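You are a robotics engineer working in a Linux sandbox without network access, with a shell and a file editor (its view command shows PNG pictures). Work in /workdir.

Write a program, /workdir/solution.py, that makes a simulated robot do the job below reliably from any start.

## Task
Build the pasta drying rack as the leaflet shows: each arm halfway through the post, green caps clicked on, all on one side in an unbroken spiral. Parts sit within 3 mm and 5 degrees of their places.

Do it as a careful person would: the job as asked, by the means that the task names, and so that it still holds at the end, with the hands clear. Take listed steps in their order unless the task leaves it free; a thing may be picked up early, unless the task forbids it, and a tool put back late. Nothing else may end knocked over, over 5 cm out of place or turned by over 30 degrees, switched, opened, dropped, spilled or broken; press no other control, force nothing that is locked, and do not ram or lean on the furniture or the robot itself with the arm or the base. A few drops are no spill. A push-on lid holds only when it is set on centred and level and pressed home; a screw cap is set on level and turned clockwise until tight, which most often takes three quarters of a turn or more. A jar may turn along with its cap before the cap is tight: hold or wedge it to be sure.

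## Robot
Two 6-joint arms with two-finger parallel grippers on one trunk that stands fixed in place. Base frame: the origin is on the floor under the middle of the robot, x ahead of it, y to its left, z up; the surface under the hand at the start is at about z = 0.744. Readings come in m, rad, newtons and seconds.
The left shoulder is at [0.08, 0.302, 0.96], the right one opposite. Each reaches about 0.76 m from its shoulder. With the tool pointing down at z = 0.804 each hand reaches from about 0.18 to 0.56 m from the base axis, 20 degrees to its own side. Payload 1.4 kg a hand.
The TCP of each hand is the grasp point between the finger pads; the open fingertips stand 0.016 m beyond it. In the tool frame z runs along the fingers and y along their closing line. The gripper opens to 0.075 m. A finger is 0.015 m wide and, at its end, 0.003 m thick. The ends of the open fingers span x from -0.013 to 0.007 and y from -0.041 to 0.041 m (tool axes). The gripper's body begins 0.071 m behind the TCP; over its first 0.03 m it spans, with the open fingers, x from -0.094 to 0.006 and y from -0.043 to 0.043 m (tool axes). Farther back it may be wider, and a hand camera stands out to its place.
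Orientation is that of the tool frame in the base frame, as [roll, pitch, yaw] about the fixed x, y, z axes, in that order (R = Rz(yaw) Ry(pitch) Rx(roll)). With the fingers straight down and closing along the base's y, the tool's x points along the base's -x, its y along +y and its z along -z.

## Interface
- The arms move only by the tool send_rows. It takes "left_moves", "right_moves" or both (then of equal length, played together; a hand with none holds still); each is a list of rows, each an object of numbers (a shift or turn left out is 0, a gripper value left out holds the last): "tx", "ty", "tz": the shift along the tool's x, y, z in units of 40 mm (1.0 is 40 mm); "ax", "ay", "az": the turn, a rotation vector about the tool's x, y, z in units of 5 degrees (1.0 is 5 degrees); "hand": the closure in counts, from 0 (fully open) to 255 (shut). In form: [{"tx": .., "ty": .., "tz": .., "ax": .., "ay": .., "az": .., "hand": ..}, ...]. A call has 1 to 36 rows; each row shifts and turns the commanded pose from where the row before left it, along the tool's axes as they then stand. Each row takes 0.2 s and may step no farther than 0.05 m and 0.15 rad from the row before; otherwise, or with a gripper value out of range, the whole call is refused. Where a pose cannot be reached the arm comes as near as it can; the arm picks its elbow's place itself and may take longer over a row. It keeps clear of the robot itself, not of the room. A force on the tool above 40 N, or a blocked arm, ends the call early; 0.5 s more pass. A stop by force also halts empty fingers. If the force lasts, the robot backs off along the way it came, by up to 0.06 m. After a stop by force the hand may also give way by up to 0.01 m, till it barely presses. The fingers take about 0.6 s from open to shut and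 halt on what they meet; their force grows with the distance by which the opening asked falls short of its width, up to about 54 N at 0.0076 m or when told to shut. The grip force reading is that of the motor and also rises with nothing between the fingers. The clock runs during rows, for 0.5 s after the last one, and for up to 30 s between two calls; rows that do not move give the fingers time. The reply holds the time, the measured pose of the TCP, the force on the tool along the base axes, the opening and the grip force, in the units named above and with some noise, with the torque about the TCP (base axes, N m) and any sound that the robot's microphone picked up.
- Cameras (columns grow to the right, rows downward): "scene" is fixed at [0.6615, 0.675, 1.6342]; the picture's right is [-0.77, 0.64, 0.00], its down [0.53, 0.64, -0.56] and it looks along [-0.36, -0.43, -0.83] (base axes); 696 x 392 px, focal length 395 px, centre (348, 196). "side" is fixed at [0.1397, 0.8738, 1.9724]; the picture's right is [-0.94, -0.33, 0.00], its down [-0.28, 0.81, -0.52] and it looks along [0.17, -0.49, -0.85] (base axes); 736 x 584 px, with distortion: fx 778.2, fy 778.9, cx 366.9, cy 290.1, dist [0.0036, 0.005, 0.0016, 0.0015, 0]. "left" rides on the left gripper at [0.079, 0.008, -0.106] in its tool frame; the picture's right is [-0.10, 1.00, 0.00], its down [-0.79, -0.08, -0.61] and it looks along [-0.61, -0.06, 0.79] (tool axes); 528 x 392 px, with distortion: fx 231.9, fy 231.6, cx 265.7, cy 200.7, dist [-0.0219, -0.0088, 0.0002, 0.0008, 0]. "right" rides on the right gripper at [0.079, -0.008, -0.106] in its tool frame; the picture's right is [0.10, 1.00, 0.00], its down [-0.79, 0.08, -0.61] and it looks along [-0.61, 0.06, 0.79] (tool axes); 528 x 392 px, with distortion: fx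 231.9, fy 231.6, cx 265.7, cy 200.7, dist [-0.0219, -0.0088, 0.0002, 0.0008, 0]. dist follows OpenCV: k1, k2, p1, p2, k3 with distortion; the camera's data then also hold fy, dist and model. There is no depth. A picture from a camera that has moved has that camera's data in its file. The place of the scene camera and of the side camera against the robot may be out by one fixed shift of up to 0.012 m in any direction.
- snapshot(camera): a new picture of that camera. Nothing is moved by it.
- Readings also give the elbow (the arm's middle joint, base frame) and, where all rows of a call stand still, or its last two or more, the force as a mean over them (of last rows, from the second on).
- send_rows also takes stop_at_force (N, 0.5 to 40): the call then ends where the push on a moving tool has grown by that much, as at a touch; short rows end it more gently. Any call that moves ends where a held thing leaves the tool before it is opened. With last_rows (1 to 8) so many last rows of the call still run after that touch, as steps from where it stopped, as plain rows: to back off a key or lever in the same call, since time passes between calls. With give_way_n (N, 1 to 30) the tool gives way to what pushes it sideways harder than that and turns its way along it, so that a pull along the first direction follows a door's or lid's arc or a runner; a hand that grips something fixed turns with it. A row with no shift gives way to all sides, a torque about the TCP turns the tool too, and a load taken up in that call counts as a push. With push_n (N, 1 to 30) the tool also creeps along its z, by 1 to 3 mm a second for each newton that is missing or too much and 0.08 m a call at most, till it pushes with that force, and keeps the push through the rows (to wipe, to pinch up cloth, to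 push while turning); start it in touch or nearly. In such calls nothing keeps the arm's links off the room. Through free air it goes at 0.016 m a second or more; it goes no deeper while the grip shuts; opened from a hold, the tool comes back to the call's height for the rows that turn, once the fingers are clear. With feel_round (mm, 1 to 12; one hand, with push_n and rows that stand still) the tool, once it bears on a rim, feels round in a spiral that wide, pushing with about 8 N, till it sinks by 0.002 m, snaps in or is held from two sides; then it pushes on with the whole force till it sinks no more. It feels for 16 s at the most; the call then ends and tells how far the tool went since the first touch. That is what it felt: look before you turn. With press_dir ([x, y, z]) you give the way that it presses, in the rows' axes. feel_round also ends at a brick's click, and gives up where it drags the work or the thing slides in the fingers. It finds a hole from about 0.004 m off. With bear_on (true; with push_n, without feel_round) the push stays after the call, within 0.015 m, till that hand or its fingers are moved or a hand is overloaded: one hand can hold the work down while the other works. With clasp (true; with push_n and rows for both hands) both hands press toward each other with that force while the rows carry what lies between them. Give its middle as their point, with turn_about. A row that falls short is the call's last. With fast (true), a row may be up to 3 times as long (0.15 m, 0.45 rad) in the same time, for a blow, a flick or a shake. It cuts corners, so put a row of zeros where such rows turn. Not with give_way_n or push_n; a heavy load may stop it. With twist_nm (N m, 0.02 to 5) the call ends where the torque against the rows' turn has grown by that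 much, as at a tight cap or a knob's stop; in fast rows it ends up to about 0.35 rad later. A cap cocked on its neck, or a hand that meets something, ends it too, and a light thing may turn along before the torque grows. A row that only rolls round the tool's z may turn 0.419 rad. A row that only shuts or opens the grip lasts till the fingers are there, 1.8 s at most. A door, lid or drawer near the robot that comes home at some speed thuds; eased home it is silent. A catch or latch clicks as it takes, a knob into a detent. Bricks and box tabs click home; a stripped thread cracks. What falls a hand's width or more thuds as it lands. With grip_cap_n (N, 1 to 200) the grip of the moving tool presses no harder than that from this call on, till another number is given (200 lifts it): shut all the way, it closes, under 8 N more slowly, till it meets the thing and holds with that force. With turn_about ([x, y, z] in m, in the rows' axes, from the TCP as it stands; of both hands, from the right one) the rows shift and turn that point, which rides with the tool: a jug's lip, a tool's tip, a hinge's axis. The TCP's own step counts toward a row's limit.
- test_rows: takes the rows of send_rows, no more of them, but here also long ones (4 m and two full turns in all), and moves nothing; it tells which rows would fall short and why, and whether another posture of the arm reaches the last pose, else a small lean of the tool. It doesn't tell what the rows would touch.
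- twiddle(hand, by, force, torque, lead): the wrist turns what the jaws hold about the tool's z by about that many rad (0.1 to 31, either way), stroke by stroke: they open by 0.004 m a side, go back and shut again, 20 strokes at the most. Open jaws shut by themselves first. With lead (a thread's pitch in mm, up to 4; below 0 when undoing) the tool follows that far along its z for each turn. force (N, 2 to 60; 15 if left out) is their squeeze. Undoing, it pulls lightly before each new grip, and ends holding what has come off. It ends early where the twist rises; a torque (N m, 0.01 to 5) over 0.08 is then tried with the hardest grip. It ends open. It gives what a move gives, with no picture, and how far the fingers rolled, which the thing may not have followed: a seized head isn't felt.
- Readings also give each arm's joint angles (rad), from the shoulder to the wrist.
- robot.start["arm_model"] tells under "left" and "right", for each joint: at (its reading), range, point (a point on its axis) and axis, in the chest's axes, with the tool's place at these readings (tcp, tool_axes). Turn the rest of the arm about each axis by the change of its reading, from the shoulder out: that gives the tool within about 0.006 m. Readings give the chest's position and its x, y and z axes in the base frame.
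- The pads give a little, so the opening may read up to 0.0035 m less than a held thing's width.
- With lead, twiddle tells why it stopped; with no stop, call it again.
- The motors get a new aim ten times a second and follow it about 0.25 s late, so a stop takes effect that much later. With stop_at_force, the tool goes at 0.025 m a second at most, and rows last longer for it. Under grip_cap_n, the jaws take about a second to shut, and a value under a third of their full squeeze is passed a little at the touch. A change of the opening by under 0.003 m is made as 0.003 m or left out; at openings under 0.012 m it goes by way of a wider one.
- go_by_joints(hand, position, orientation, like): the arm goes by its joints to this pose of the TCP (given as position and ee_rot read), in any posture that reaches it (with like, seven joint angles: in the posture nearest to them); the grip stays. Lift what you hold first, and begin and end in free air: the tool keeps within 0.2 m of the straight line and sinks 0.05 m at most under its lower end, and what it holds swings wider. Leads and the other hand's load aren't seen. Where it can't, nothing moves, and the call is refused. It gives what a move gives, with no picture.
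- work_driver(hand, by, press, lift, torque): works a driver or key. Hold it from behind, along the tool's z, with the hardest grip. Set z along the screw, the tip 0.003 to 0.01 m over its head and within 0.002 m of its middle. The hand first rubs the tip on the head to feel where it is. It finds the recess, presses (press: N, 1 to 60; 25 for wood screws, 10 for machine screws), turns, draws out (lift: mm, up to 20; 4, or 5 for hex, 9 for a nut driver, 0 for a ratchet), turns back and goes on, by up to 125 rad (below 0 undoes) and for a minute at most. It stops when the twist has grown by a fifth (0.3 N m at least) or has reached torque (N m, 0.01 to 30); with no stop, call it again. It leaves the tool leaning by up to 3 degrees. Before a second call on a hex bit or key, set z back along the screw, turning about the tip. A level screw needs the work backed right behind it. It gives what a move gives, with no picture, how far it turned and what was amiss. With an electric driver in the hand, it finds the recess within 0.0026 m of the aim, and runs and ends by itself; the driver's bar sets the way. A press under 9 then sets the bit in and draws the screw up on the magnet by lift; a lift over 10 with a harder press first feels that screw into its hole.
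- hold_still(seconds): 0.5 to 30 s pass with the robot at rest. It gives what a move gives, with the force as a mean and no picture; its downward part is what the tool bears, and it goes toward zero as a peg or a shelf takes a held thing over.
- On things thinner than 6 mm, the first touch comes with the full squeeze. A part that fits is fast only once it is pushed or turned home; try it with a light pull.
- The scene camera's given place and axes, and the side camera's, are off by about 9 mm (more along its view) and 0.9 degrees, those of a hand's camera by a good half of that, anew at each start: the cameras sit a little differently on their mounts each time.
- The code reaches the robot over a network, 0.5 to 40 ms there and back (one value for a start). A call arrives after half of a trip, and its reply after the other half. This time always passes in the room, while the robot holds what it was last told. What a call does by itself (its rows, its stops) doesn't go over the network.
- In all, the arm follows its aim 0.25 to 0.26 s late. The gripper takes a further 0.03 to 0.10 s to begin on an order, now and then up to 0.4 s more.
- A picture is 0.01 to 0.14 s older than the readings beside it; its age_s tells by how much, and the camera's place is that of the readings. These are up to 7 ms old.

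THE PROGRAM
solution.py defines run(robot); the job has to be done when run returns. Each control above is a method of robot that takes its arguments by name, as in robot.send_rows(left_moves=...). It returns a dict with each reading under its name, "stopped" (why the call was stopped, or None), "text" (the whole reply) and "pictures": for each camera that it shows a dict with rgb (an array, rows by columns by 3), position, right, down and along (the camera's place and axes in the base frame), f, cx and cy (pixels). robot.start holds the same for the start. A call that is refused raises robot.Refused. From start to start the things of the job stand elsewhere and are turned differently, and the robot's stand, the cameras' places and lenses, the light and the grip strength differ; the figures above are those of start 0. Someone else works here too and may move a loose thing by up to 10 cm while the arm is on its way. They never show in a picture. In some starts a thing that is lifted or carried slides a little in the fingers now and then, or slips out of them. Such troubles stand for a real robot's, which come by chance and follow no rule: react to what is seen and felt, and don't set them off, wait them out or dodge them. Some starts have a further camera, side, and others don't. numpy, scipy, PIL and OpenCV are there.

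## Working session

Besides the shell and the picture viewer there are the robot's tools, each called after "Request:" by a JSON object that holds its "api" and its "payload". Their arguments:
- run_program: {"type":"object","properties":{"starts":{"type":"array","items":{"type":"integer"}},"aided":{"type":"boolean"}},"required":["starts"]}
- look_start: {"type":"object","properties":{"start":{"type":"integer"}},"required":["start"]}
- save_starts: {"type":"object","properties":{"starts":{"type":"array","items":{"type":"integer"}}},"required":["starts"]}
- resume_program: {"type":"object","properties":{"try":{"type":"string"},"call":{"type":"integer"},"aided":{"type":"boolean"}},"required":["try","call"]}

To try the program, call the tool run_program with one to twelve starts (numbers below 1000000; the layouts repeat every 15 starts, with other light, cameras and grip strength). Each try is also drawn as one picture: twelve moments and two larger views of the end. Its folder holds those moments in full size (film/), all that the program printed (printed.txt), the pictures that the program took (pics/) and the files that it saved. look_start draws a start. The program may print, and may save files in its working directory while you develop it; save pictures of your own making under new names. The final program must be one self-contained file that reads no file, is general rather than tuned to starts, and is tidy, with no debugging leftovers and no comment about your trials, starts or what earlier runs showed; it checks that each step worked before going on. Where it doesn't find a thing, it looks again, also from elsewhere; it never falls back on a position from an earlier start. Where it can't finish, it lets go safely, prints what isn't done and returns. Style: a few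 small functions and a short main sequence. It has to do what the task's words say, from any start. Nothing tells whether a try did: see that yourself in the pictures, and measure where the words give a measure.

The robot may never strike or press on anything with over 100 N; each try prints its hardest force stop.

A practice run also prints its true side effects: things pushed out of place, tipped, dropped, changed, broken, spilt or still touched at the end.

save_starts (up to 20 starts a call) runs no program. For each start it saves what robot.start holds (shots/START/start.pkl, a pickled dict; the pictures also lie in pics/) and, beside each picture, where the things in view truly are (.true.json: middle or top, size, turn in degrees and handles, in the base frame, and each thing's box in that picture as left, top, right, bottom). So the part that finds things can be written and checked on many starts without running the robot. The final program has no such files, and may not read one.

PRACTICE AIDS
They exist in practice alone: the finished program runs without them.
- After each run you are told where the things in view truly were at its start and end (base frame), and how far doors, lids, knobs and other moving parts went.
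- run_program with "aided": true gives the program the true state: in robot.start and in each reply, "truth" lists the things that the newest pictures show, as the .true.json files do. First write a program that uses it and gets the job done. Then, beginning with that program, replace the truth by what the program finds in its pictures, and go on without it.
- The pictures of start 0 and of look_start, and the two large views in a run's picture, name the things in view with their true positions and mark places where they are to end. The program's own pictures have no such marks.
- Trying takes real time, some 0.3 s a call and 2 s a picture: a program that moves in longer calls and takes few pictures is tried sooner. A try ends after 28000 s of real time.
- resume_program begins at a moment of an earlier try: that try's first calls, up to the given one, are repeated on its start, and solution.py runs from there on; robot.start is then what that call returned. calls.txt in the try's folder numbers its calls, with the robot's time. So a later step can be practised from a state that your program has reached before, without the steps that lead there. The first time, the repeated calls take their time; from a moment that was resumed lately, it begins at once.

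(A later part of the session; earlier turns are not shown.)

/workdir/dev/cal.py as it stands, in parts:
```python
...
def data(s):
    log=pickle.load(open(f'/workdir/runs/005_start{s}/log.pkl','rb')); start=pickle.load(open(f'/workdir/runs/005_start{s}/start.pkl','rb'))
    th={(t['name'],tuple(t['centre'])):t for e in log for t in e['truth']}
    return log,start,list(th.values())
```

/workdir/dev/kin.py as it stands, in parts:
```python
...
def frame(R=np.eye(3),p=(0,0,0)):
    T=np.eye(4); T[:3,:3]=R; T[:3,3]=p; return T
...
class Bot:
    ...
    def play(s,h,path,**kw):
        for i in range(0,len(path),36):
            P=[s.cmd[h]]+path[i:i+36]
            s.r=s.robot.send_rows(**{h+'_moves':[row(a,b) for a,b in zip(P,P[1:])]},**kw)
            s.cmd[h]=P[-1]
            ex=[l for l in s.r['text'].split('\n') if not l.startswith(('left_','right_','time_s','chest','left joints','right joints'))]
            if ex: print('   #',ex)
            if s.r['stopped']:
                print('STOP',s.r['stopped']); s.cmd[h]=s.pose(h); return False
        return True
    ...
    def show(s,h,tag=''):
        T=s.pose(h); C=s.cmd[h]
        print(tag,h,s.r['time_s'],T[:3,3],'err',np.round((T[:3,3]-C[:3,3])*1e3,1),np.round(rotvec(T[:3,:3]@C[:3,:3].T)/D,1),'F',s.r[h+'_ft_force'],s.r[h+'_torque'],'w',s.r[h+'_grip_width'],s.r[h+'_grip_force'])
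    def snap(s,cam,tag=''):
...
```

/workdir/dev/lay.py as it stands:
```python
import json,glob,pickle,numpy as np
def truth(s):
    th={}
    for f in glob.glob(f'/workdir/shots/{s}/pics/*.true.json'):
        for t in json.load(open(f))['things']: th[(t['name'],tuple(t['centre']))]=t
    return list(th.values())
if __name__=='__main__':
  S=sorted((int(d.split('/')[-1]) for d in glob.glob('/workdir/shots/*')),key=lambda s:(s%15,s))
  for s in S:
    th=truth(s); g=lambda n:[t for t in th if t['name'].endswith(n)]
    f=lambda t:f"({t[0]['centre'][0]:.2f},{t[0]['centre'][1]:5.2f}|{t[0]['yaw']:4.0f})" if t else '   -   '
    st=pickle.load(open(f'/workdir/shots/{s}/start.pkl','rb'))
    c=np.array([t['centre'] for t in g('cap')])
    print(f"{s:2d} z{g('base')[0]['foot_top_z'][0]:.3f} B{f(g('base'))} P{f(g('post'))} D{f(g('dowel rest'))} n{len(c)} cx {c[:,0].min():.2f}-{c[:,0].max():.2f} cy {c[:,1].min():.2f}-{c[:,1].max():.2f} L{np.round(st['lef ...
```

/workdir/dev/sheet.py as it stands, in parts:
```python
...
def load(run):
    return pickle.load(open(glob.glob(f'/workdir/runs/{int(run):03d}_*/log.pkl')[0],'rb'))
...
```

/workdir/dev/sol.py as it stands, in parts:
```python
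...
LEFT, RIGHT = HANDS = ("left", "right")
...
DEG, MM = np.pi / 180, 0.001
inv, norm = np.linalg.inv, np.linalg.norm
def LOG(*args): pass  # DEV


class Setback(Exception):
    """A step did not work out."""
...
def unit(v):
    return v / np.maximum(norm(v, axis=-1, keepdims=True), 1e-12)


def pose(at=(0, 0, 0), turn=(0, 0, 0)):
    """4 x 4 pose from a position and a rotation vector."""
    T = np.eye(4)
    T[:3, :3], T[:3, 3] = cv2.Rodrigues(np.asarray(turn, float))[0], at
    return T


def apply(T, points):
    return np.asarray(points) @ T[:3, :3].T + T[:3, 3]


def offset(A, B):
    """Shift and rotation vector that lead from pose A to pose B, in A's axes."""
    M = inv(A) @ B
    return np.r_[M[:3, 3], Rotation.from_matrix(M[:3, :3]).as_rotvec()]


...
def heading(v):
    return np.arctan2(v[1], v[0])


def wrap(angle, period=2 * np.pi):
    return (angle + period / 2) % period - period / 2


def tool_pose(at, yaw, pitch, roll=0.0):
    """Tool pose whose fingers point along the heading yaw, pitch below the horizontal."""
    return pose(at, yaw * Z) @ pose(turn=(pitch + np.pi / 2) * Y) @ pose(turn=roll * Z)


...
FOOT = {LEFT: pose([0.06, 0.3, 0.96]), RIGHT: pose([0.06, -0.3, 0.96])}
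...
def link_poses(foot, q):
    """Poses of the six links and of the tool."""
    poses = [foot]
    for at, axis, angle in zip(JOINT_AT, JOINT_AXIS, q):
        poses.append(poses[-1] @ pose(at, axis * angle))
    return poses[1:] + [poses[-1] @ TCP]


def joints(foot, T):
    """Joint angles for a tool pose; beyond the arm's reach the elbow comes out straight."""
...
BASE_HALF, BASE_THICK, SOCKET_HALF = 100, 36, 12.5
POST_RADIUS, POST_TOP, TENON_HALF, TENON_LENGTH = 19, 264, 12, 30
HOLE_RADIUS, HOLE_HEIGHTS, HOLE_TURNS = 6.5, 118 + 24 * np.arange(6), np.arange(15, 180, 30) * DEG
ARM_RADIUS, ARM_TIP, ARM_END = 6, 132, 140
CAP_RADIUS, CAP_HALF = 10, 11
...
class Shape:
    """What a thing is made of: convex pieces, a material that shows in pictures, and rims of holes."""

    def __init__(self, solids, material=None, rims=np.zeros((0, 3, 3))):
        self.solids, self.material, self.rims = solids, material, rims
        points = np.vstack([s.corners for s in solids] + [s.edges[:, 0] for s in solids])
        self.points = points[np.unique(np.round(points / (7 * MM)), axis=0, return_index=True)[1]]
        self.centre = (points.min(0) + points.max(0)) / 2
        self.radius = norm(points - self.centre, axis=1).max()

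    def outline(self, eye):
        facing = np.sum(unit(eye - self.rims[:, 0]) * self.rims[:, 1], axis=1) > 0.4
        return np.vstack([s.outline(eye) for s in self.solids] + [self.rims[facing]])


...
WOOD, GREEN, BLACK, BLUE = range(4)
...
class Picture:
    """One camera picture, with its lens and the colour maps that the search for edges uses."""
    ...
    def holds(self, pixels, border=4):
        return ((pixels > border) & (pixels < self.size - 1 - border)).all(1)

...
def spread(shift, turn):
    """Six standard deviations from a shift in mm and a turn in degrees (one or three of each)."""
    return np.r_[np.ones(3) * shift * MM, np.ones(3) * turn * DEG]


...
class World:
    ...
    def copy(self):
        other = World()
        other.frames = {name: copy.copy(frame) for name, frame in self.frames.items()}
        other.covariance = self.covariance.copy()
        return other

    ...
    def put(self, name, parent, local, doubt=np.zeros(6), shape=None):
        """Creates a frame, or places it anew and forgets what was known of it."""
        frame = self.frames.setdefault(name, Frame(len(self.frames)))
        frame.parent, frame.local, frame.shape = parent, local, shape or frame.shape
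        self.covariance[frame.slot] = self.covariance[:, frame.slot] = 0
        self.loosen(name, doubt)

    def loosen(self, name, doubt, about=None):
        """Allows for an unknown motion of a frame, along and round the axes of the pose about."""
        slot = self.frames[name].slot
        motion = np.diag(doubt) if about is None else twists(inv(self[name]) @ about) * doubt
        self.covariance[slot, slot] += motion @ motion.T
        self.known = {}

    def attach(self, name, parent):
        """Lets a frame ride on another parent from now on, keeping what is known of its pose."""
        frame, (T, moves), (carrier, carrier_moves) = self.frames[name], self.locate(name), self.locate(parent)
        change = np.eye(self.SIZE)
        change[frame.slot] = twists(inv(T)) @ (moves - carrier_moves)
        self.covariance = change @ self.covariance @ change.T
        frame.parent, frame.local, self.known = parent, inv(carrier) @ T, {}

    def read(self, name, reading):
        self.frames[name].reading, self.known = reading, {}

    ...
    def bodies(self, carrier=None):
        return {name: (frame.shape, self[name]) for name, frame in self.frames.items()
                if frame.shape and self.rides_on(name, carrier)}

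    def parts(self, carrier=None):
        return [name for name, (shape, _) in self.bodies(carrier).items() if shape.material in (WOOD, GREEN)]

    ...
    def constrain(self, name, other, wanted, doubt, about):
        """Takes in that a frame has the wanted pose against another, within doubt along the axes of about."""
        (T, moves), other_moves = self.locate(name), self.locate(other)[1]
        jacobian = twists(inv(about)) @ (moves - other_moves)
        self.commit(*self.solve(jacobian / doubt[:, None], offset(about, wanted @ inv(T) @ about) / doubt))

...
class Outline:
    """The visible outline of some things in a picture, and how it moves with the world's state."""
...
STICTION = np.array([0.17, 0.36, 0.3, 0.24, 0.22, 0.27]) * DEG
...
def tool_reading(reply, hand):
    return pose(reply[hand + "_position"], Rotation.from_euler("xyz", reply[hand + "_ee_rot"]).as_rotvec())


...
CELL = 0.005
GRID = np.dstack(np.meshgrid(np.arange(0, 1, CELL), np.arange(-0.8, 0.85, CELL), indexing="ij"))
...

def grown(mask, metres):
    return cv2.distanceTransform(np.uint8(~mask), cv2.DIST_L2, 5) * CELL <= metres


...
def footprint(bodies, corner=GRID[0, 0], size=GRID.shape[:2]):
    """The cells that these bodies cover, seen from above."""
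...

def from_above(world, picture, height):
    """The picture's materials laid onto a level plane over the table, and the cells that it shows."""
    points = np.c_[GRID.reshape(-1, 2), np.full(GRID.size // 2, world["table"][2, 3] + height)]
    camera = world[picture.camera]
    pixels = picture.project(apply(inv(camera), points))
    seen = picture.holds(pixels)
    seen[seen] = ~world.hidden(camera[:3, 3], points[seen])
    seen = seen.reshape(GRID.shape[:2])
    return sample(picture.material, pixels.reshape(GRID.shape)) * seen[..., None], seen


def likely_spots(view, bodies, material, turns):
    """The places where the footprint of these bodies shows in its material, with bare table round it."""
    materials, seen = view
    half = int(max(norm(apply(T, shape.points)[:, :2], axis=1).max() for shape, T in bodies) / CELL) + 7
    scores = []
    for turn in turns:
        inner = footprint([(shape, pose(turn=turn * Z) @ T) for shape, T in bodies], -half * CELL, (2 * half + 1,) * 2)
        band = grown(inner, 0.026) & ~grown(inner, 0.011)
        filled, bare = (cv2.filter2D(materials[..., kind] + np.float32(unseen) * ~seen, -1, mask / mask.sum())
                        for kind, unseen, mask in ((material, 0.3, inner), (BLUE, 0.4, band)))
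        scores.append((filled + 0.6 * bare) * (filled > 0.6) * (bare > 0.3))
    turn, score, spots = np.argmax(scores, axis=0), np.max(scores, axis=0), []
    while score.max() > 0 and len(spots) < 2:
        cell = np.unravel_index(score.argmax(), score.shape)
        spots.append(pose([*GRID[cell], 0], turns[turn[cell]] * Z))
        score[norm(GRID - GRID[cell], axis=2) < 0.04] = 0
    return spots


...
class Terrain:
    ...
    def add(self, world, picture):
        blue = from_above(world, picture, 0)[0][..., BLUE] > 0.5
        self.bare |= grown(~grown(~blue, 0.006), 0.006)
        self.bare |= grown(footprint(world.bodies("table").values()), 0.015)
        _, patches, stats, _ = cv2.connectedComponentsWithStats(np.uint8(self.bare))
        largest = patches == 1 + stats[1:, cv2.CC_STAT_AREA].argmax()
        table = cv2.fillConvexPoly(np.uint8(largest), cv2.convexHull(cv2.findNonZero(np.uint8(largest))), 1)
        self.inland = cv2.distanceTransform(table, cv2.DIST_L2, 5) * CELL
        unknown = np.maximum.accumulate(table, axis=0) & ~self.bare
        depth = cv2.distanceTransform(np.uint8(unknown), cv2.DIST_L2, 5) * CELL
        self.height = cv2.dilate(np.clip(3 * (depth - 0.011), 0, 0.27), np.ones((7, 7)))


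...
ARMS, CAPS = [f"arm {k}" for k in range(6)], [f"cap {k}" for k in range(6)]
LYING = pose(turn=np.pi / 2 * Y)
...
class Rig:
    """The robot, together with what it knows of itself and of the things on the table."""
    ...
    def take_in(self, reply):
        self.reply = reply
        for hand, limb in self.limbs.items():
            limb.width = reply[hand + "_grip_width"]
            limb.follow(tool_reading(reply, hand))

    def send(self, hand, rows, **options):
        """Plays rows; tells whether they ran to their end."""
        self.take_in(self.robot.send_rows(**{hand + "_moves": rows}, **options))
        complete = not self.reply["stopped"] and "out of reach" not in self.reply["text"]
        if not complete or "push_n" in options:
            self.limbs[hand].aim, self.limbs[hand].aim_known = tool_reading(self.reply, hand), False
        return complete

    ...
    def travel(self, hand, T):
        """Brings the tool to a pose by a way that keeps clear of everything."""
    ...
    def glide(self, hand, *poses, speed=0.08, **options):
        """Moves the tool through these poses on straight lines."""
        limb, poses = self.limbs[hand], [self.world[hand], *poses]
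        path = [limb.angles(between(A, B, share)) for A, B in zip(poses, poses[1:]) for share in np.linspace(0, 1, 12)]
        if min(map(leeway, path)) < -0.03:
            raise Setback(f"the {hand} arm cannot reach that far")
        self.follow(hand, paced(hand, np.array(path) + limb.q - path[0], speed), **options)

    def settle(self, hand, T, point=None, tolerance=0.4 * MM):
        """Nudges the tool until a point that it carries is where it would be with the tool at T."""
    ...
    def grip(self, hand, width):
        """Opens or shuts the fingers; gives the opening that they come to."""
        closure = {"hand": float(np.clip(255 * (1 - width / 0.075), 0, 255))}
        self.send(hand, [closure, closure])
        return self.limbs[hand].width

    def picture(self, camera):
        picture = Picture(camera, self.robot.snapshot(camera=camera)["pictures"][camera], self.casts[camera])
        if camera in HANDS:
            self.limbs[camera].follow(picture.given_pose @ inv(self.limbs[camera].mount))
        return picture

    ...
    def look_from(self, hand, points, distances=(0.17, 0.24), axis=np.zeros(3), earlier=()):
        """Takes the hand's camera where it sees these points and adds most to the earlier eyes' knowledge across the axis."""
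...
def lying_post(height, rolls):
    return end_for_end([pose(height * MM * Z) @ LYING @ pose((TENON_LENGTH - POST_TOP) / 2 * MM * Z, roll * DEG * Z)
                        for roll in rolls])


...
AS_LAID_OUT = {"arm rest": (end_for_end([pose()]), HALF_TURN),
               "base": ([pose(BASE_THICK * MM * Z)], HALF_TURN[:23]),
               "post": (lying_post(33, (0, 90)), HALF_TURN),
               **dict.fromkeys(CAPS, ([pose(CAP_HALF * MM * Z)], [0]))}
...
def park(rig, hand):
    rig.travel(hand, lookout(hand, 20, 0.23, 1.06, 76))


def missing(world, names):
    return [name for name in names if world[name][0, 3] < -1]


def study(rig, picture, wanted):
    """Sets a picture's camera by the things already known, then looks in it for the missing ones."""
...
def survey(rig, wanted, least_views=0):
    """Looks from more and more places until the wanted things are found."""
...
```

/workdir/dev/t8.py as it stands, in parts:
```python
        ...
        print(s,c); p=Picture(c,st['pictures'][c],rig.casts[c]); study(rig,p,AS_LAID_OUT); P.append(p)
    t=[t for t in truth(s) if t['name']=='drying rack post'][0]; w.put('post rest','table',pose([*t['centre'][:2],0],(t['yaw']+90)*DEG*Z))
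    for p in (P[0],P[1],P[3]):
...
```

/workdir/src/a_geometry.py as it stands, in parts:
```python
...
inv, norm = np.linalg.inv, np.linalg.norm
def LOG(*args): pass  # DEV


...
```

View /workdir/tmp/a.png

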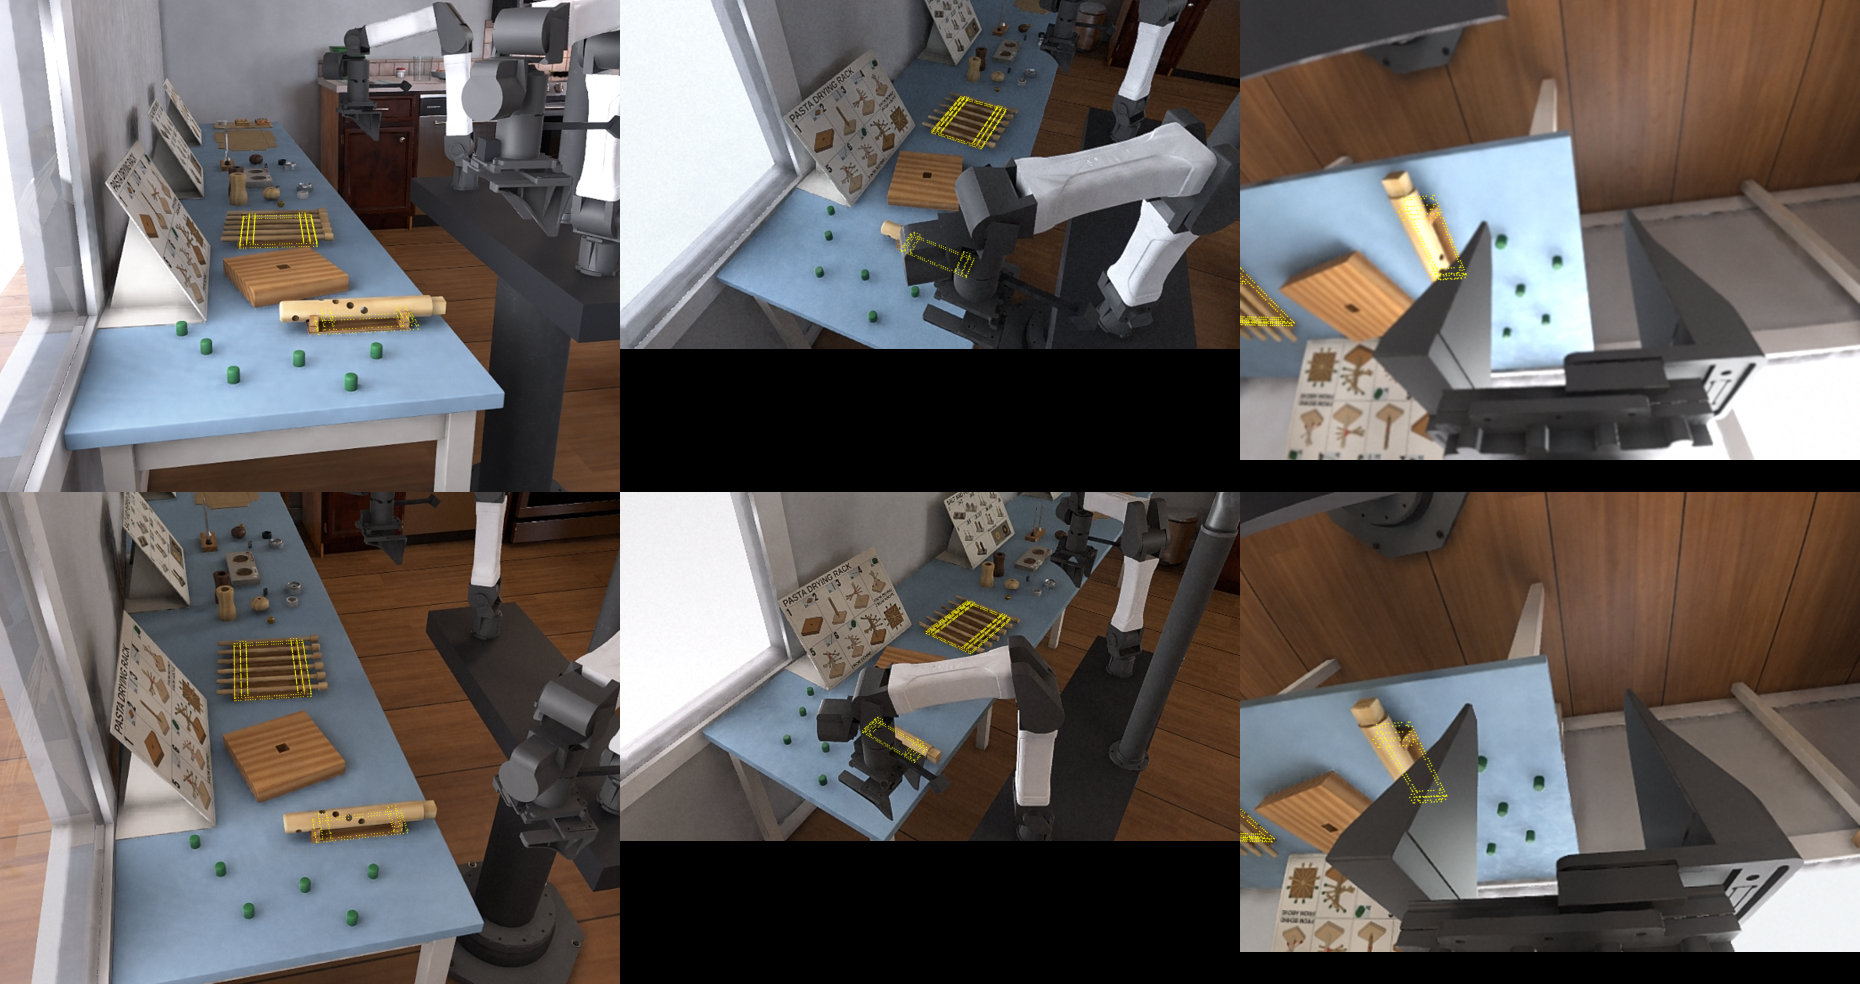

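```bash
cd /workdir && python3 - <<'E'
s=open('src/e_find.py').read()
s=s.replace('''    seen = picture.holds(pixels)
    seen[seen]''','''    seen = picture.holds(pixels) & (unit(camera[:3, 3] - points)[:, 2] > 0.5)
    seen[seen]''')
s=s.replace('''def from_above(''','''def hull(mask):
    return cv2.fillConvexPoly(np.uint8(mask), cv2.convexHull(cv2.findNonZero(np.uint8(mask))), 1) > 0 if mask.any() else mask


def from_above(''')
s=s.replace('''    materials, seen = view
''','''    materials, seen = view
    materials = materials * grown(hull(~grown(materials[..., BLUE] < 0.7, 0.011)), 0.03)[..., None]
''')
s=s.replace("band = grown(inner, 0.026) & ~grown(inner, 0.011)","band = grown(inner, 0.036) & ~grown(inner, 0.016)").replace("/ CELL) + 7","/ CELL) + 9")
s=s.replace("* ~seen, -1, mask / mask.sum())","* ~seen, -1, mask / mask.sum(),\n                                     borderType=cv2.BORDER_CONSTANT)")
s=s.replace('''        largest = patches == 1 + stats[1:, cv2.CC_STAT_AREA].argmax()
        table = cv2.fillConvexPoly(np.uint8(largest), cv2.convexHull(cv2.findNonZero(np.uint8(largest))), 1)
        self.inland = cv2.distanceTransform(table, cv2.DIST_L2, 5) * CELL
        unknown = np.maximum.accumulate(table, axis=0) & ~self.bare
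        depth = cv2.distanceTransform(np.uint8(unknown), cv2.DIST_L2, 5) * CELL
''','''        table = hull(patches == 1 + stats[1:, cv2.CC_STAT_AREA].argmax())
        self.inland = distance_to(~table)
        depth = distance_to(self.bare | ~np.maximum.accumulate(table, axis=0))
''')
s=s.replace('''def grown(mask, metres):
    return cv2.distanceTransform(np.uint8(~mask), cv2.DIST_L2, 5) * CELL <= metres''','''def distance_to(mask):
    return cv2.distanceTransform(np.uint8(~mask), cv2.DIST_L2, 5) * CELL


def grown(mask, metres):
    return distance_to(mask) <= metres''')
open('src/e_find.py','w').write(s)
E
cat > src/i_handling.py <<'E'
# ---------------------------------------------------------------- taking and letting go

PINCH = np.array([-0.002, 0, 0.007])


def backed(T, distance):
    return T @ pose(-distance * Z)


def raised(T, height):
    return pose(height * Z) @ T


def best_of(options, merit, what, enough=0.02):
    """The option with the most merit beyond its cost; options come as (cost, option)."""
    best, best_value = None, -np.inf
    for cost, option in sorted(options, key=lambda pair: pair[0]):
        if enough - cost <= best_value:
            break
        value = min(merit(option), enough)
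        if value > 0 and value - cost > best_value:
            best, best_value = option, value - cost
            note = round(value / MM), round(cost / MM)  # DEV
    if best is None:
        raise Setback("no way to " + what)
    LOG('  best', what, note)  # DEV
    return best


def rod_grasp(along, pitch, roll=0.0, pinch=PINCH):
    """A tool pose, in a rod's frame, that pinches it so far along it, leaning toward its far end."""
    return pose(along * MM * Z, roll * DEG * Z) @ pose(turn=pitch * DEG * Y) @ pose(-pinch)


def from_the_top(T):
    """The roll, in degrees, with which a grasp comes down on a rod that has this pose."""
    return heading(-T[2, :2]) / DEG


def holding(world, hand, name, grasp):
    """The world as it would be with this thing in the hand."""
    world = world.copy()
    world.put(name, hand, inv(grasp))
    return world


def reach_for(rig, hand, name, grasp, opening, doubt):
    """Brings the open fingers round a thing, looking on the way whether it is still in its place."""
    world = rig.world
    rig.grip(hand, opening)
    rig.travel(hand, backed(world[name] @ grasp, 0.05))
    for distance in (0.025, 0):
        world.loosen(name, doubt, about=pose(world[name][:3, 3]))
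        if name not in rig.see(hand):
            raise Setback(name + " is not where it was")
        rig.glide(hand, backed(world[name] @ grasp, distance), speed=0.05)
    rig.settle(hand, world[name] @ grasp, tolerance=0.8 * MM)


def shut_on(rig, hand, name, thickness):
    if not -4 < rig.grip(hand, 0) / MM - thickness < 2:
        raise Setback(f"the {hand} fingers did not get hold of {name}")


def centre_in_fingers(world, hand, name):
    """Takes in that the pads hold a round thing squarely and midway between them."""
    held = inv(world[hand]) @ world[name]
    axis = held[:3, 2]
    pinched = held[:3, 3] + axis * ((PINCH - held[:3, 3]) @ axis)
    squared = pose(pinched * [1, 0, 1], np.cross(axis, unit(axis * [1, 0, 1]))) @ pose(-pinched)
    world.constrain(name, hand, world[hand] @ squared @ held, spread((99, 0.3, 99), (0.3, 99, 0.3)) * np.r_[1, 1, 1, 1, 1, 300],
                    world[hand] @ pose(pinched, np.arctan2(axis[0], axis[2]) * Y))


def pick(rig, hand, name, grasp, thickness, opening):
    """Takes a thing off the table or its rest."""
    world = rig.world
    reach_for(rig, hand, name, grasp, opening, spread((1, 1, 0), 0.3 * Z * (name not in CAPS)))
    shut_on(rig, hand, name, thickness)
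    world.attach(name, hand)
    world.loosen(name, spread((0.7, 2, 0.7), (2, 1, 2)), about=world[hand] @ pose(PINCH))
    centre_in_fingers(world, hand, name)
    rig.glide(hand, raised(world[hand], 0.05))


def let_go(rig, hand, opening):
    rig.grip(hand, opening)
    rig.glide(hand, backed(rig.world[hand], 0.05))


def tool_for(world, hand, name, wanted):
    """The tool pose that gives the thing in the hand the wanted pose."""
    return wanted @ inv(world[name]) @ world[hand]


def line_up(rig, hand, name, target, relative, point):
    """Brings the thing in the hand to a pose against the target, true at the given point of the thing."""
    wanted = rig.world[target] @ relative
    rig.settle(hand, tool_for(rig.world, hand, name, wanted), apply(wanted, point))
E
cat > src/j_steps.py <<'E'
# ---------------------------------------------------------------- the post

POST_OPENING, POST_PINCH = 0.068, np.array([-0.004, 0, -0.001])
TENON_TIP = -TENON_LENGTH * MM * Z


def over_socket(quarter, gap):
    return pose((TENON_LENGTH + gap) * MM * Z, quarter * np.pi / 2 * Z)


def seating_merit(rig, world, quarter):
    space = rig.space(LEFT, world=world, without=["post"], width=POST_OPENING)
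    over, home = (tool_for(world, LEFT, "post", world["base"] @ over_socket(quarter, gap)) for gap in (25, -TENON_LENGTH))
    return space.merit(over, home, backed(home, 0.05))


def take_post(rig):
    world, space = rig.world, rig.space(LEFT, width=POST_OPENING)

    def merit(grasp):
        T, later = world["post"] @ grasp, holding(world, LEFT, "post", grasp)
        return min(space.merit(raised(T, 0.008), backed(T, 0.05), raised(T, 0.05)),
                   max(seating_merit(rig, later, quarter) for quarter in range(4)))

    grasps = [(abs(along - 140) * 1e-4 + abs(pitch - 95) * 1e-4, rod_grasp(along, pitch, from_the_top(world["post"]), POST_PINCH))
              for along in (130, 145, 160) for pitch in range(55, 106, 5)]
    pick(rig, LEFT, "post", best_of(grasps, merit, "take the post", 0.014), 2 * POST_RADIUS, POST_OPENING)


def seat_post(rig):
    world = rig.world
    quarter = best_of([(0, quarter) for quarter in range(4)], functools.partial(seating_merit, rig, world), "seat the post", 1)
    rig.travel(LEFT, tool_for(world, LEFT, "post", world["base"] @ over_socket(quarter, 25)))
    world.loosen("post", spread((3, 0, 3), (0, 2, 0)), about=world[LEFT])
    eyes = []
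    for gap in (10, 6, 3):
        points = np.array([apply(world["post"], TENON_TIP), world["base"][:3, 3]])
        eyes.append(rig.look_from(RIGHT, points, axis=Z, earlier=eyes[-1:]))
        if rig.see(RIGHT, ["base", "post"]) != {"base", "post"}:
            raise Setback("post and base are not where they should be")
        line_up(rig, LEFT, "post", "base", over_socket(quarter, gap), TENON_TIP)
    CHECKPOINT(rig, 'post_lined')  # DEV
    rig.send(LEFT, [{}] * 3, push_n=28, feel_round=3, press_dir=(-world[LEFT][2, :3]).tolist())
    world.loosen("post", spread((1, 1, 8), 1))
    world.loosen("base", spread((2, 2, 0), 1 * Z))
    rig.see(RIGHT, ["base", "post"])
    miss = offset(world["base"] @ over_socket(quarter, -TENON_LENGTH), world["post"])
    LOG('post miss', miss / spread(1, 1))  # DEV
    if norm(miss[:3]) > 2.5 * MM:
        raise Setback("the post did not go home")
    world.put("post", "base", over_socket(quarter, -TENON_LENGTH), spread(0.3, 0.7))
    let_go(rig, LEFT, POST_OPENING)
    find_rack(rig, RIGHT, 3)


def find_rack(rig, camera, moved):
    """Looks where the rack stands after it may have been moved by some mm."""
    rig.world.loosen("base", spread((moved, moved, 0), 0.5 * moved * Z))
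    if "post" not in rig.see(camera):
        raise Setback("the rack is not where it was")


# ---------------------------------------------------------------- sliding and turning the rack

RACK_RADIUS = np.sqrt(2) * BASE_HALF * MM
HANDY_SPOT, HANDY_HEADING = np.array([0.43, 0.0]), 90 * DEG


def work_spot(rig):
    """The place between the arms where the rack has most room to turn."""
    world = rig.world
    others = [body for name, body in world.bodies("table").items() if name not in CAPS + ["base", "post"]]
    room = distance_to(footprint(others) | (rig.terrain.height > 0.03)) - RACK_RADIUS
    cost = norm(GRID - HANDY_SPOT, axis=2) + 0.2 * norm(GRID - world["base"][:2, 3], axis=2)
    cost += 8 * np.maximum(0.008 - room, 0) + 8 * np.maximum(0.105 - rig.terrain.inland, 0)
    LOG('spot', GRID.reshape(-1, 2)[cost.argmin()], room.flat[cost.argmin()], rig.terrain.inland.flat[cost.argmin()])  # DEV
    return GRID.reshape(-1, 2)[cost.argmin()]


def hole(k):
    """The pose that arm k is to have in the post's frame."""
    return pose(HOLE_HEIGHTS[k] * MM * Z, HOLE_TURNS[k] * Z) @ LYING


def rack_path(post, spot, turn):
    """Poses of the post on its way to the spot, where it then turns."""
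    shift = np.r_[spot - post[:2, 3], 0]
    shift *= norm(shift) > 0.012
    path = [pose(shift * share) @ post for share in np.linspace(0, 1, int(norm(shift) / 0.02) + 2)]
    return path + [pose(path[-1][:3, 3], turn * share * Z) @ pose(-post[:3, 3]) @ post
                   for share in np.linspace(0, 1, int(abs(turn) / (6 * DEG)) + 2)[1:]]


def present(rig, spot, k):
    """Slides and turns the rack, by its post, until hole k runs from the right arm's side to the left's."""
    world = rig.world
    for _ in range(8):
        turn = wrap(HANDY_HEADING - heading((world["post"] @ hole(k))[:3, 2]))
        LOG('present', spot - world["post"][:2, 3], turn / DEG)  # DEV
        if abs(turn) < 6 * DEG and norm(spot - world["post"][:2, 3]) < 0.02:
            return
        park(rig, RIGHT)
        path, space = rack_path(world["post"], spot, turn), rig.space(LEFT, width=POST_OPENING)
        free = rig.space(LEFT, width=POST_OPENING, without=world.parts("base"))

        def stroke(grasp):
            return list(itertools.takewhile(lambda T: free.merit(T, backed(T, 0.05)) > 0.01, (T @ grasp for T in path)))

        def merit(grasp):
            T = path[0] @ grasp
            return space.merit(T, backed(T, 0.025), backed(T, 0.05)) > 0.008 and (len(stroke(grasp)) - 2) / (len(path) - 2)

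        grasps = [(along * 2e-4 + pitch * 1e-3, rod_grasp(along, 90 + pitch, roll, POST_PINCH))
                  for along, pitch in ((110, 20), (140, 0), (225, 35), (245, 25)) for roll in range(0, 360, 10)]
        grasp = best_of(grasps, merit, "move the rack", 1)
        reach_for(rig, LEFT, "post", grasp, POST_OPENING, spread(0.2, 0.1))
        shut_on(rig, LEFT, "post", 2 * POST_RADIUS)
        before = world[LEFT]
        rig.glide(LEFT, *(T @ inv(path[0] @ grasp) @ before for T in stroke(grasp)[1:]), speed=0.09)
        moved = inv(world["table"]) @ world[LEFT] @ inv(before) @ world["base"]
        world.put("base", "table", pose([*moved[:2, 3], BASE_THICK * MM], heading(moved[:3, 0]) * Z))
        let_go(rig, LEFT, POST_OPENING)
        rig.look_from(RIGHT, apply(world["base"], [0.04 * Z]), distances=(0.3,), axis=Z)
        find_rack(rig, RIGHT, 10)


# ---------------------------------------------------------------- arms and caps

ARM_OPENING, CAP_OPENING = 0.04, 0.044
TIP, CAP_SEAT, MOUTH = ARM_TIP * MM * Z, ARM_END - CAP_HALF, -CAP_HALF * MM * Z


def before_hole(k, gap, roll):
    return hole(k) @ pose(-(ARM_TIP + POST_RADIUS + gap) * MM * Z, roll * DEG * Z)


def threading_merit(rig, world, name, k, roll):
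    space = rig.space(RIGHT, world=world, without=[name, *world.bodies("left foot")], width=ARM_OPENING)
    poses = [tool_for(world, RIGHT, name, world["post"] @ before_hole(k, gap, roll)) for gap in (25, -90, -ARM_TIP - POST_RADIUS)]
    return space.merit(*poses, backed(poses[-1], 0.05))


ROLLS = range(-30, 111, 10)


def take_arm(rig, k):
    world, space = rig.world, rig.space(RIGHT, width=ARM_OPENING)

    def merit(option):
        name, grasp = option
        T, later = world[name] @ grasp, holding(world, RIGHT, name, grasp)
        now = space.merit(raised(T, 0.008), backed(T, 0.05), raised(T, 0.05))
        return now > 0 and min(2 * now, max(threading_merit(rig, later, name, k, roll + from_the_top(world[name])) for roll in ROLLS))

    options = [(abs(pitch - 65) * 1e-4 + 0.001 * i, (name, rod_grasp(-100, pitch, from_the_top(world[name]))))
               for i, name in enumerate(world.parts("arm rest")) for pitch in range(45, 91, 5)]
    name, grasp = best_of(options, merit, "take an arm", 0.016)
    pick(rig, RIGHT, name, grasp, 2 * ARM_RADIUS, ARM_OPENING)
    world.loosen("arm rest", spread((1, 1, 0), 0.3 * Z))
    return name


def thread_arm(rig, name, k):
    world = rig.world
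    roll = best_of([(0, roll) for roll in ROLLS], functools.partial(threading_merit, rig, world, name, k), "thread an arm", 0.03)
    rig.travel(RIGHT, tool_for(world, RIGHT, name, world["post"] @ before_hole(k, 25, roll)))
    world.loosen(name, spread((2, 0, 2), (0, 1.5, 0)), about=world[RIGHT])
    eyes = []
    for gap in (14, 10, 8):
        points = apply(world[name], [TIP, 0.8 * TIP])
        eyes.append(rig.look_from(LEFT, points, axis=world[name][:3, 2], earlier=eyes[-1:]))
        if not rig.see(LEFT, ["base", "post", name]) >= {"post", name}:
            raise Setback("post and arm are not where they should be")
        line_up(rig, RIGHT, name, "post", before_hole(k, gap, roll), TIP)
    CHECKPOINT(rig, f'arm{k}_lined')  # DEV
    for gap in (-12, -60, -ARM_TIP - POST_RADIUS):
        rig.glide(RIGHT, tool_for(world, RIGHT, name, world["post"] @ before_hole(k, gap, roll)), speed=0.03, stop_at_force=20)
        world.loosen(name, spread(1, 0.5), about=world[RIGHT])
        find_rack(rig, LEFT, 2)
    world.put(name, "post", hole(k), spread((0.3, 0.3, 3), (0.7, 0.7, 0)))
    let_go(rig, RIGHT, ARM_OPENING)
    find_rack(rig, LEFT, 2)
    park(rig, LEFT)


def before_tip(gap, roll):
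    return pose((ARM_TIP + CAP_HALF + gap) * MM * Z, roll * DEG * Z)


def capping_merit(rig, world, cap, arm, roll):
    space = rig.space(LEFT, world=world, without=[cap, *world.bodies("right foot")], width=CAP_OPENING)
    near, home = (tool_for(world, LEFT, cap, world[arm] @ before_tip(gap, roll)) for gap in (30, -14))
    return space.merit(near, home, backed(home, 0.05))


def take_cap(rig, arm):
    world, space = rig.world, rig.space(LEFT, width=CAP_OPENING)

    def merit(option):
        cap, grasp = option
        T, later = world[cap] @ grasp, holding(world, LEFT, cap, grasp)
        now = space.merit(raised(T, 0.008), backed(T, 0.05), raised(T, 0.05))
        return now > 0 and min(2 * now, max(capping_merit(rig, later, cap, arm, roll) for roll in range(0, 360, 15)))

    options = []
    for cap in CAPS:
        if world.frames[cap].parent == "table":
            at = world[cap][:3, 3]
            for pitch, aside in itertools.product((80, 70, 60, 50, 44, 38), (0, -25, 25, -50, 50)):
                T = tool_pose(at + 0.001 * Z, heading(at - FOOT[LEFT][:3, 3]) + aside * DEG, pitch * DEG) @ pose(-PINCH)
                options.append((abs(pitch - 70) * 1e-4 + abs(aside) * 4e-5, (cap, inv(world[cap]) @ T)))
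    cap, grasp = best_of(options, merit, "take a cap", 0.015)
    pick(rig, LEFT, cap, grasp, 2 * CAP_RADIUS, CAP_OPENING)
    return cap


def hold_arm(rig, arm):
    world, space = rig.world, rig.space(RIGHT, width=CAP_OPENING)
    top = from_the_top(world[arm])
    grasps = [(abs(roll) * 4e-5 + abs(pitch - 55) * 4e-5, rod_grasp(-CAP_SEAT, pitch, top + roll, PINCH / 2))
              for pitch in (25, 40, 55, 70, 85) for roll in range(-30, 106, 15)]
    grasp = best_of(grasps, lambda grasp: space.merit(world[arm] @ grasp, backed(world[arm] @ grasp, 0.05)), "hold an arm", 0.011)
    reach_for(rig, RIGHT, arm, grasp, CAP_OPENING, spread(0.3, 0.1))
    shut_on(rig, RIGHT, arm, 2 * CAP_RADIUS)


def press_cap(rig, cap, arm):
    world = rig.world
    roll = best_of([(0, roll) for roll in range(0, 360, 15)], functools.partial(capping_merit, rig, world, cap, arm), "put a cap on")
    rig.travel(LEFT, tool_for(world, LEFT, cap, world[arm] @ before_tip(30, roll)))
    hold_arm(rig, arm)
    world.loosen(arm, spread(0.7, (0.4, 0.4, 0)))
    for gap in (14, 6, 3):
        if not rig.see(LEFT, [cap, *world.parts("base")]) >= {cap, arm}:
            raise Setback("cap and arm are not where they should be")
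        line_up(rig, LEFT, cap, arm, before_tip(gap, roll), MOUTH)
    CHECKPOINT(rig, f'cap{arm[-1]}_lined')  # DEV
    rig.send(LEFT, [{}] * 3, push_n=28, feel_round=3, press_dir=(-world[arm][:3, 2] @ world[LEFT][:3, :3]).tolist())
    world.put(cap, arm, pose(CAP_SEAT * MM * Z), spread((0.1, 0.1, 3), 0))
    world.loosen(arm, spread((0.3, 0.3, 8), (0.5, 0.5, 0)))
    let_go(rig, LEFT, CAP_OPENING)
    let_go(rig, RIGHT, CAP_OPENING)
    find_rack(rig, LEFT, 2)
    LOG('cap', offset(world[arm], world[cap]) / spread(1, 1))  # DEV
    park(rig, RIGHT)
E
cat > src/k_main.py <<'E'
# ---------------------------------------------------------------- the job

def look_around(rig):
    survey(rig, AS_LAID_OUT, least_views=6)
    post = inv(rig.world["table"]) @ rig.world["post"]
    rig.world.put("post rest", "table", pose(apply(post, 0.127 * Z) * [1, 1, 0], heading(post[:3, 2]) * Z))
    park(rig, RIGHT)
    rig.spot, rig.mounted = work_spot(rig), {}


def first_turn(rig):
    if abs(wrap(HANDY_HEADING - heading((rig.world["post"] @ hole(1))[:3, 2]))) > np.pi / 2:
        rig.world.put("post", "base", rig.world.frames["post"].local @ pose(turn=np.pi * Z), spread(0.3, 0.5))
    present(rig, rig.spot, 1)


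def mount_arm(rig, k):
    rig.mounted[k] = take_arm(rig, k)
    thread_arm(rig, rig.mounted[k], k)


def mount_cap(rig, k):
    press_cap(rig, take_cap(rig, rig.mounted[k]), rig.mounted[k])


STEPS = [(look_around,), (take_post,), (seat_post,), (first_turn,), *((mount_arm, k) for k in range(3)),
         *((mount_cap, k) for k in range(3)), (lambda rig: present(rig, rig.spot, 4),),
         *((mount_arm, k) for k in range(3, 6)), *((mount_cap, k) for k in range(3, 6))]


def run(robot):
    rig = Rig(robot)
    for step, *args in STEPS:
        step(rig, *args)
E
cat > src/z_dev.py <<'E'
import sys; sys.path.insert(0, '/workdir/dev')
import harness; harness.install(globals())
E
cat > dev/harness.py <<'E'
"""dev logging for real runs: out.txt, shots.pkl (pictures+world before fit), ck_*.pkl checkpoints; cfg.py chooses steps/resume"""
import pickle,sys,os,time,traceback,numpy as np,cv2,copy,runpy
def install(G):
    G=G['run'].__globals__; globals().update({k:v for k,v in G.items() if k[:2]!='__'})
    G['run']=lambda robot:run_dev(G,robot)
def short(n): return ''.join(w[0] if not w[-1].isdigit() else w for w in n.split())
def wstate(w): return {n:(f.parent,f.reading,f.local) for n,f in w.frames.items()},w.covariance.copy()
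def wload(w,st):
    for n,v in st[0].items(): f=w.frames[n]; f.parent,f.reading,f.local=v
    w.covariance=np.array(st[1],float); w.known={}
class Spy:
    def __init__(s,robot): s.r=robot; s.start=robot.start; s.n=0; s.truth=robot.start.get('truth'); s.Refused=robot.Refused; s.t=0
    def __getattr__(s,name):
        def call(**kw):
            r=getattr(s.r,name)(**kw); s.n+=1; s.truth=r.get('truth') or s.truth; s.t=r.get('time_s',s.t)
            if name=='snapshot': s.pic=r['pictures'][kw['camera']]; return r
            h=kw.get('hand') or ('left' if 'left_moves' in kw else 'right'); rows=kw.get(h+'_moves',[])
            ex=[l for l in r['text'].split('\n') if l and not l.startswith(('left_','right_','time_s','chest','left joints','right joints'))]
            print(f"    #{s.n} t{s.t:.0f} {name[:4]} {h[0]} n{len(rows)}",*[k for k in kw if k[-5:]!='moves' and name=='send_rows'],np.array(r[h+'_position'])*1e3,'F',r[h+'_ft_force'],'w',r[h+'_grip_width'],*(['!!',ex] if ex else []),*(['STOP',r['stopped']] if r['stopped'] else []))
            return r
        return call
def errors(w,th,names):
    out=[]
    for n in names:
        T=[t for t in th or [] if t['name'].endswith(n.split()[0])]
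        if not T: continue
        c=apply(w[n],w.frames[n].shape.centre); t=min(T,key=lambda t:norm(c-t['centre']))
        if norm(c-t['centre'])<.04 or n in('base','post'): out.append(f"{short(n)}{np.round((c-t['centre'])/MM).astype(int).tolist()}".replace(' ','')+(f"y{t['yaw']:.0f}t{t['tilt']:.0f}" if n in('base','post') else ''))
    return ' '.join(out)
def run_dev(G,robot):
    np.set_printoptions(precision=3,suppress=True,linewidth=200)
    cfg=runpy.run_path('/workdir/dev/cfg.py'); out=sys.stdout; sys.stdout=open('out.txt','w',buffering=1)
    spy=Spy(robot); S=int(os.getcwd().split('start')[-1].split('_')[0]); first=0; cur=[0]; t0=time.time()
    if cfg.get('RESUME'):
        d=os.path.dirname(cfg['RESUME']); st=pickle.load(open(cfg['RESUME'],'rb')); spy.start=pickle.load(open(d+'/start.pkl','rb'))
    pickle.dump(dict(spy.start),open('start.pkl','wb'))
    rig=Rig(spy); shots=open('shots.pkl','wb'); G['LOG']=print
    if cfg.get('RESUME'):
        wload(rig.world,st['world']); rig.__dict__.update(st['rig']); rig.terrain.__dict__.update(st['terrain']); first=st['step']; spy.n=st['n']
        for h in HANDS: rig.limbs[h].__dict__.update(st[h])
    def checkpoint(rig,tag):
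        st=dict(world=wstate(rig.world),rig={k:v for k,v in rig.__dict__.items() if k not in('robot','world','terrain','limbs')},terrain=rig.terrain.__dict__,step=cur[0],n=spy.n)
        for h in HANDS: st[h]={k:v for k,v in rig.limbs[h].__dict__.items() if k!='world'}
        st['rig']['reply']=dict(rig.reply); pickle.dump(st,open(f'ck_{spy.n}_{tag}.pkl','wb'))
    G['CHECKPOINT']=checkpoint; pic0=Rig.picture; fit0=G['fit']; depth=[0]
    def picture(self,camera):
        p=pic0(self,camera); a,b=wstate(self.world); pickle.dump(dict(n=spy.n,cam=camera,pic=spy.pic,world=(a,b.astype(np.float32)),truth=spy.truth),shots); shots.flush(); return p
    def fit(w,p,names,*a,**k):
        depth[0]+=1
        try: sh=fit0(w,p,names,*a,**k)
        finally: depth[0]-=1
        if w is rig.world and not depth[0]:
            key=[n for n in sh if w.frames[n].parent in HANDS or n in('base','post')]
            print(f'   see#{spy.n}',p.camera[:5],' '.join(f'{short(n)}:{v*100:.0f}' for n,v in sh.items()),'|',errors(w,spy.truth,key))
        return sh
    Rig.picture=picture; G['fit']=fit
    try:
        if 'experiment' in cfg: cfg['experiment'](G,rig,spy,S); return
        for i,(step,*args) in list(enumerate(STEPS))[first:cfg.get('LAST')]:
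            cur[0]=i; print(f'STEP {i} {step.__name__} {args} call {spy.n} t {spy.t:.0f} real {time.time()-t0:.0f}'); checkpoint(rig,f'step{i}')
            step(rig,*args)
        cur[0]+=1; checkpoint(rig,'end'); print('END',file=out)
    except Exception as e:
        traceback.print_exc(file=sys.stdout); print('FAILED step',cur[0],repr(e)[:150],file=out)
E
echo "" > dev/cfg.py
cat > dev/build.py <<'E'
import glob,sys
final='final' in sys.argv
F=sorted(glob.glob('/workdir/src/*.py'))
lib='\n\n'.join(open(f).read() for f in F if 'dev' not in f.split('/')[-1])
open('/workdir/dev/sol.py','w').write(lib)
if final: open('/workdir/solution.py','w').write(''.join(l for l in lib.splitlines(True) if '# DEV' not in l))
elif 'lib' not in sys.argv: open('/workdir/solution.py','w').write("import os; os.environ['OPENBLAS_NUM_THREADS']='1'; "+lib+open('/workdir/src/z_dev.py').read())
E
cat > dev/mock.py <<'E'
"""kinematics-only dry run of the planning on saved starts: python3 mock.py "[starts]" [v]"""
from cal import *
import cal,types,traceback,harness,os
from lay import truth
sol.TRACE=lambda *a:0
class Fake:
    Refused=RuntimeError
    def __init__(s,st):
        s.start=st; s.aim={h:tool_reading(st,h) for h in HANDS}; s.q={h:joints(FOOT[h],s.aim[h]) for h in HANDS}; s.w=dict.fromkeys(HANDS,.075); s.t=0; s.n=0
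    def reply(s,text=''):
        r=dict(stopped=None,text=text,time_s=s.t); s.n+=1
        for h in HANDS:
            T=link_poses(FOOT[h],s.q[h])[-1]; r[h+'_position']=T[:3,3]; r[h+'_ee_rot']=Rotation.from_matrix(T[:3,:3]).as_euler('xyz'); r[h+'_grip_width']=s.w[h]; r[h+'_joint angles']=s.q[h]; r[h+'_ft_force']=[0,0,0]
        return r
    def go_by_joints(s,hand,position,orientation,**k): s.aim[hand]=link_poses(FOOT[hand],s.q[hand])[-1]; return s.reply()
    def hold_still(s,seconds): s.t+=seconds; return s.reply()
    def send_rows(s,**kw):
        for h in HANDS:
            for r in kw.get(h+'_moves',[]):
                v=np.array([r.get(k,0) for k in('tx','ty','tz','ax','ay','az')])*np.repeat([.04,5*DEG],3); assert norm(v[:3])<.05 and norm(v[3:])<.15,v
                s.aim[h]=s.aim[h]@pose(v[:3],v[3:]); a=joints(FOOT[h],s.aim[h]); s.q[h]=np.clip(s.q[h],a-STICTION,a+STICTION); s.t+=.2
                if 'hand' in r: s.w[h]=.075*(1-r['hand']/255)
        s.t+=.5; return s.reply('click' if 'push_n' in kw else '')
def make(s):
    st=pickle.load(open(f'/workdir/shots/{s}/start.pkl','rb')); rig=Rig(Fake(st)); w=rig.world; f=f'/workdir/tmp/mock{s}.pkl'
    if not os.path.exists(f):
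        for c in sorted(rig.casts,reverse=True)*2: study(rig,Picture(c,st['pictures'][c],rig.casts[c]),AS_LAID_OUT)
        for t in truth(s):
            if t['name']=='drying rack post' and missing(w,['post']): w.put('post','table',pose([*t['centre'][:2],0],(t['yaw']+90)*DEG*Z)@lying_post(33,[90])[0])
            if t['name']=='arm end cap' and min(norm(w[c][:3,3]-t['centre']) for c in CAPS)>.025: w.put(missing(w,CAPS)[0],'table',pose([*t['centre'][:2],.011]))
        rig.terrain.add(w,Picture('scene',st['pictures']['scene'],rig.casts['scene']))
        pickle.dump((harness.wstate(w),rig.terrain.__dict__),open(f,'wb'))
    a,rig.terrain.__dict__=pickle.load(open(f,'rb')); harness.wload(w,a); return rig
def see(rig,camera,names=None):
    rig.robot.t+=.5; w=rig.world; names=names or w.parts(); o=Outline(w,Picture(camera,rig.robot.start['pictures'][camera]),names)
    w.covariance*=.3; return {n for i,n in enumerate(names) if (o.owners==i).sum()>=6}
def shut(rig,hand,name,th): rig.robot.w[hand]=th*MM; rig.take_in(rig.robot.reply())
send0=Rig.send
def send(rig,hand,rows,**o):
    if 'push_n' in o:
        d=np.array(o['press_dir'])*(.033 if rig.world.frames['post'].parent==hand else .017); rig.glide(hand,rig.world[hand]@pose(d))
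    return send0(rig,hand,rows,**o)
if __name__=='__main__':
  for s in eval(sys.argv[1]):
    t=time.time(); rig=make(s); Rig.see=see; Rig.send=send; sol.shut_on=shut; L=[]
    sol.survey=lambda rig,*a,**k:[park(rig,h) for h in HANDS]
    sol.LOG=lambda *a:L.append(a) if 'settle' not in a[0] and 'find' not in a[0] else 0
    try:
        for i,(step,*args) in enumerate(sol.STEPS): L.append(('STEP',i,round(rig.robot.t),round(time.time()-t))); step(rig,*args)
        res='OK'
    except Setback as e: res=f'step {i} {e} @'+'>'.join(f.name for f in traceback.extract_tb(e.__traceback__)[1:])
    if len(sys.argv)>2: print(' '.join(('\n' if a[0]=='STEP' else '')+' '.join(map(str,a)) for a in L))
    print(s,res,'t',round(rig.robot.t),'calls',rig.robot.n,'cpu',round(time.time()-t),[np.round(np.hstack(a[1:]),3) for a in L if a[0]=='spot'],flush=True)
E
python3 dev/build.py lib; cd dev; timeout 550 python3 mock.py "[30]" v
```

```text
Traceback (most recent call last):
  File "/workdir/dev/mock.py", line 49, in <module>
    for i,(step,*args) in enumerate(sol.STEPS): L.append(('STEP',i,round(rig.robot.t),round(time.time()-t))); step(rig,*args)
                                                                                                              ~~~~^^^^^^^^^^^
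  File "/workdir/dev/sol.py", line 1209, in seat_post
    CHECKPOINT(rig, 'post_lined')  # DEV
    ^^^^^^^^^^
NameError: name 'CHECKPOINT' is not defined
```

```bash
cd /workdir && sed -i 's/^def LOG(\*args): pass  # DEV/LOG = CHECKPOINT = lambda *args: None  # DEV/' src/a_geometry.py && python3 dev/build.py lib; cd dev; timeout 550 python3 mock.py "[30]" v
```

```text
STEP 0 0 0 spot [0.43 0.  ] 0.01857864018641181 0.21499999 
STEP 1 5 0   best take the post (14, 0) 
STEP 2 14 0   best seat the post (25, 0) post miss [ 0.09 -0.03 -0.    0.   -0.01 -0.  ] 
STEP 3 36 3 present [ 0.03 -0.02] -27.496349140316973   best move the rack (1000, 42)
30 step 3 the right camera finds no view @first_turn>present>look_from t 55 calls 32 cpu 4 [array([0.43, 0.  , 0.02, 0.21])]
```

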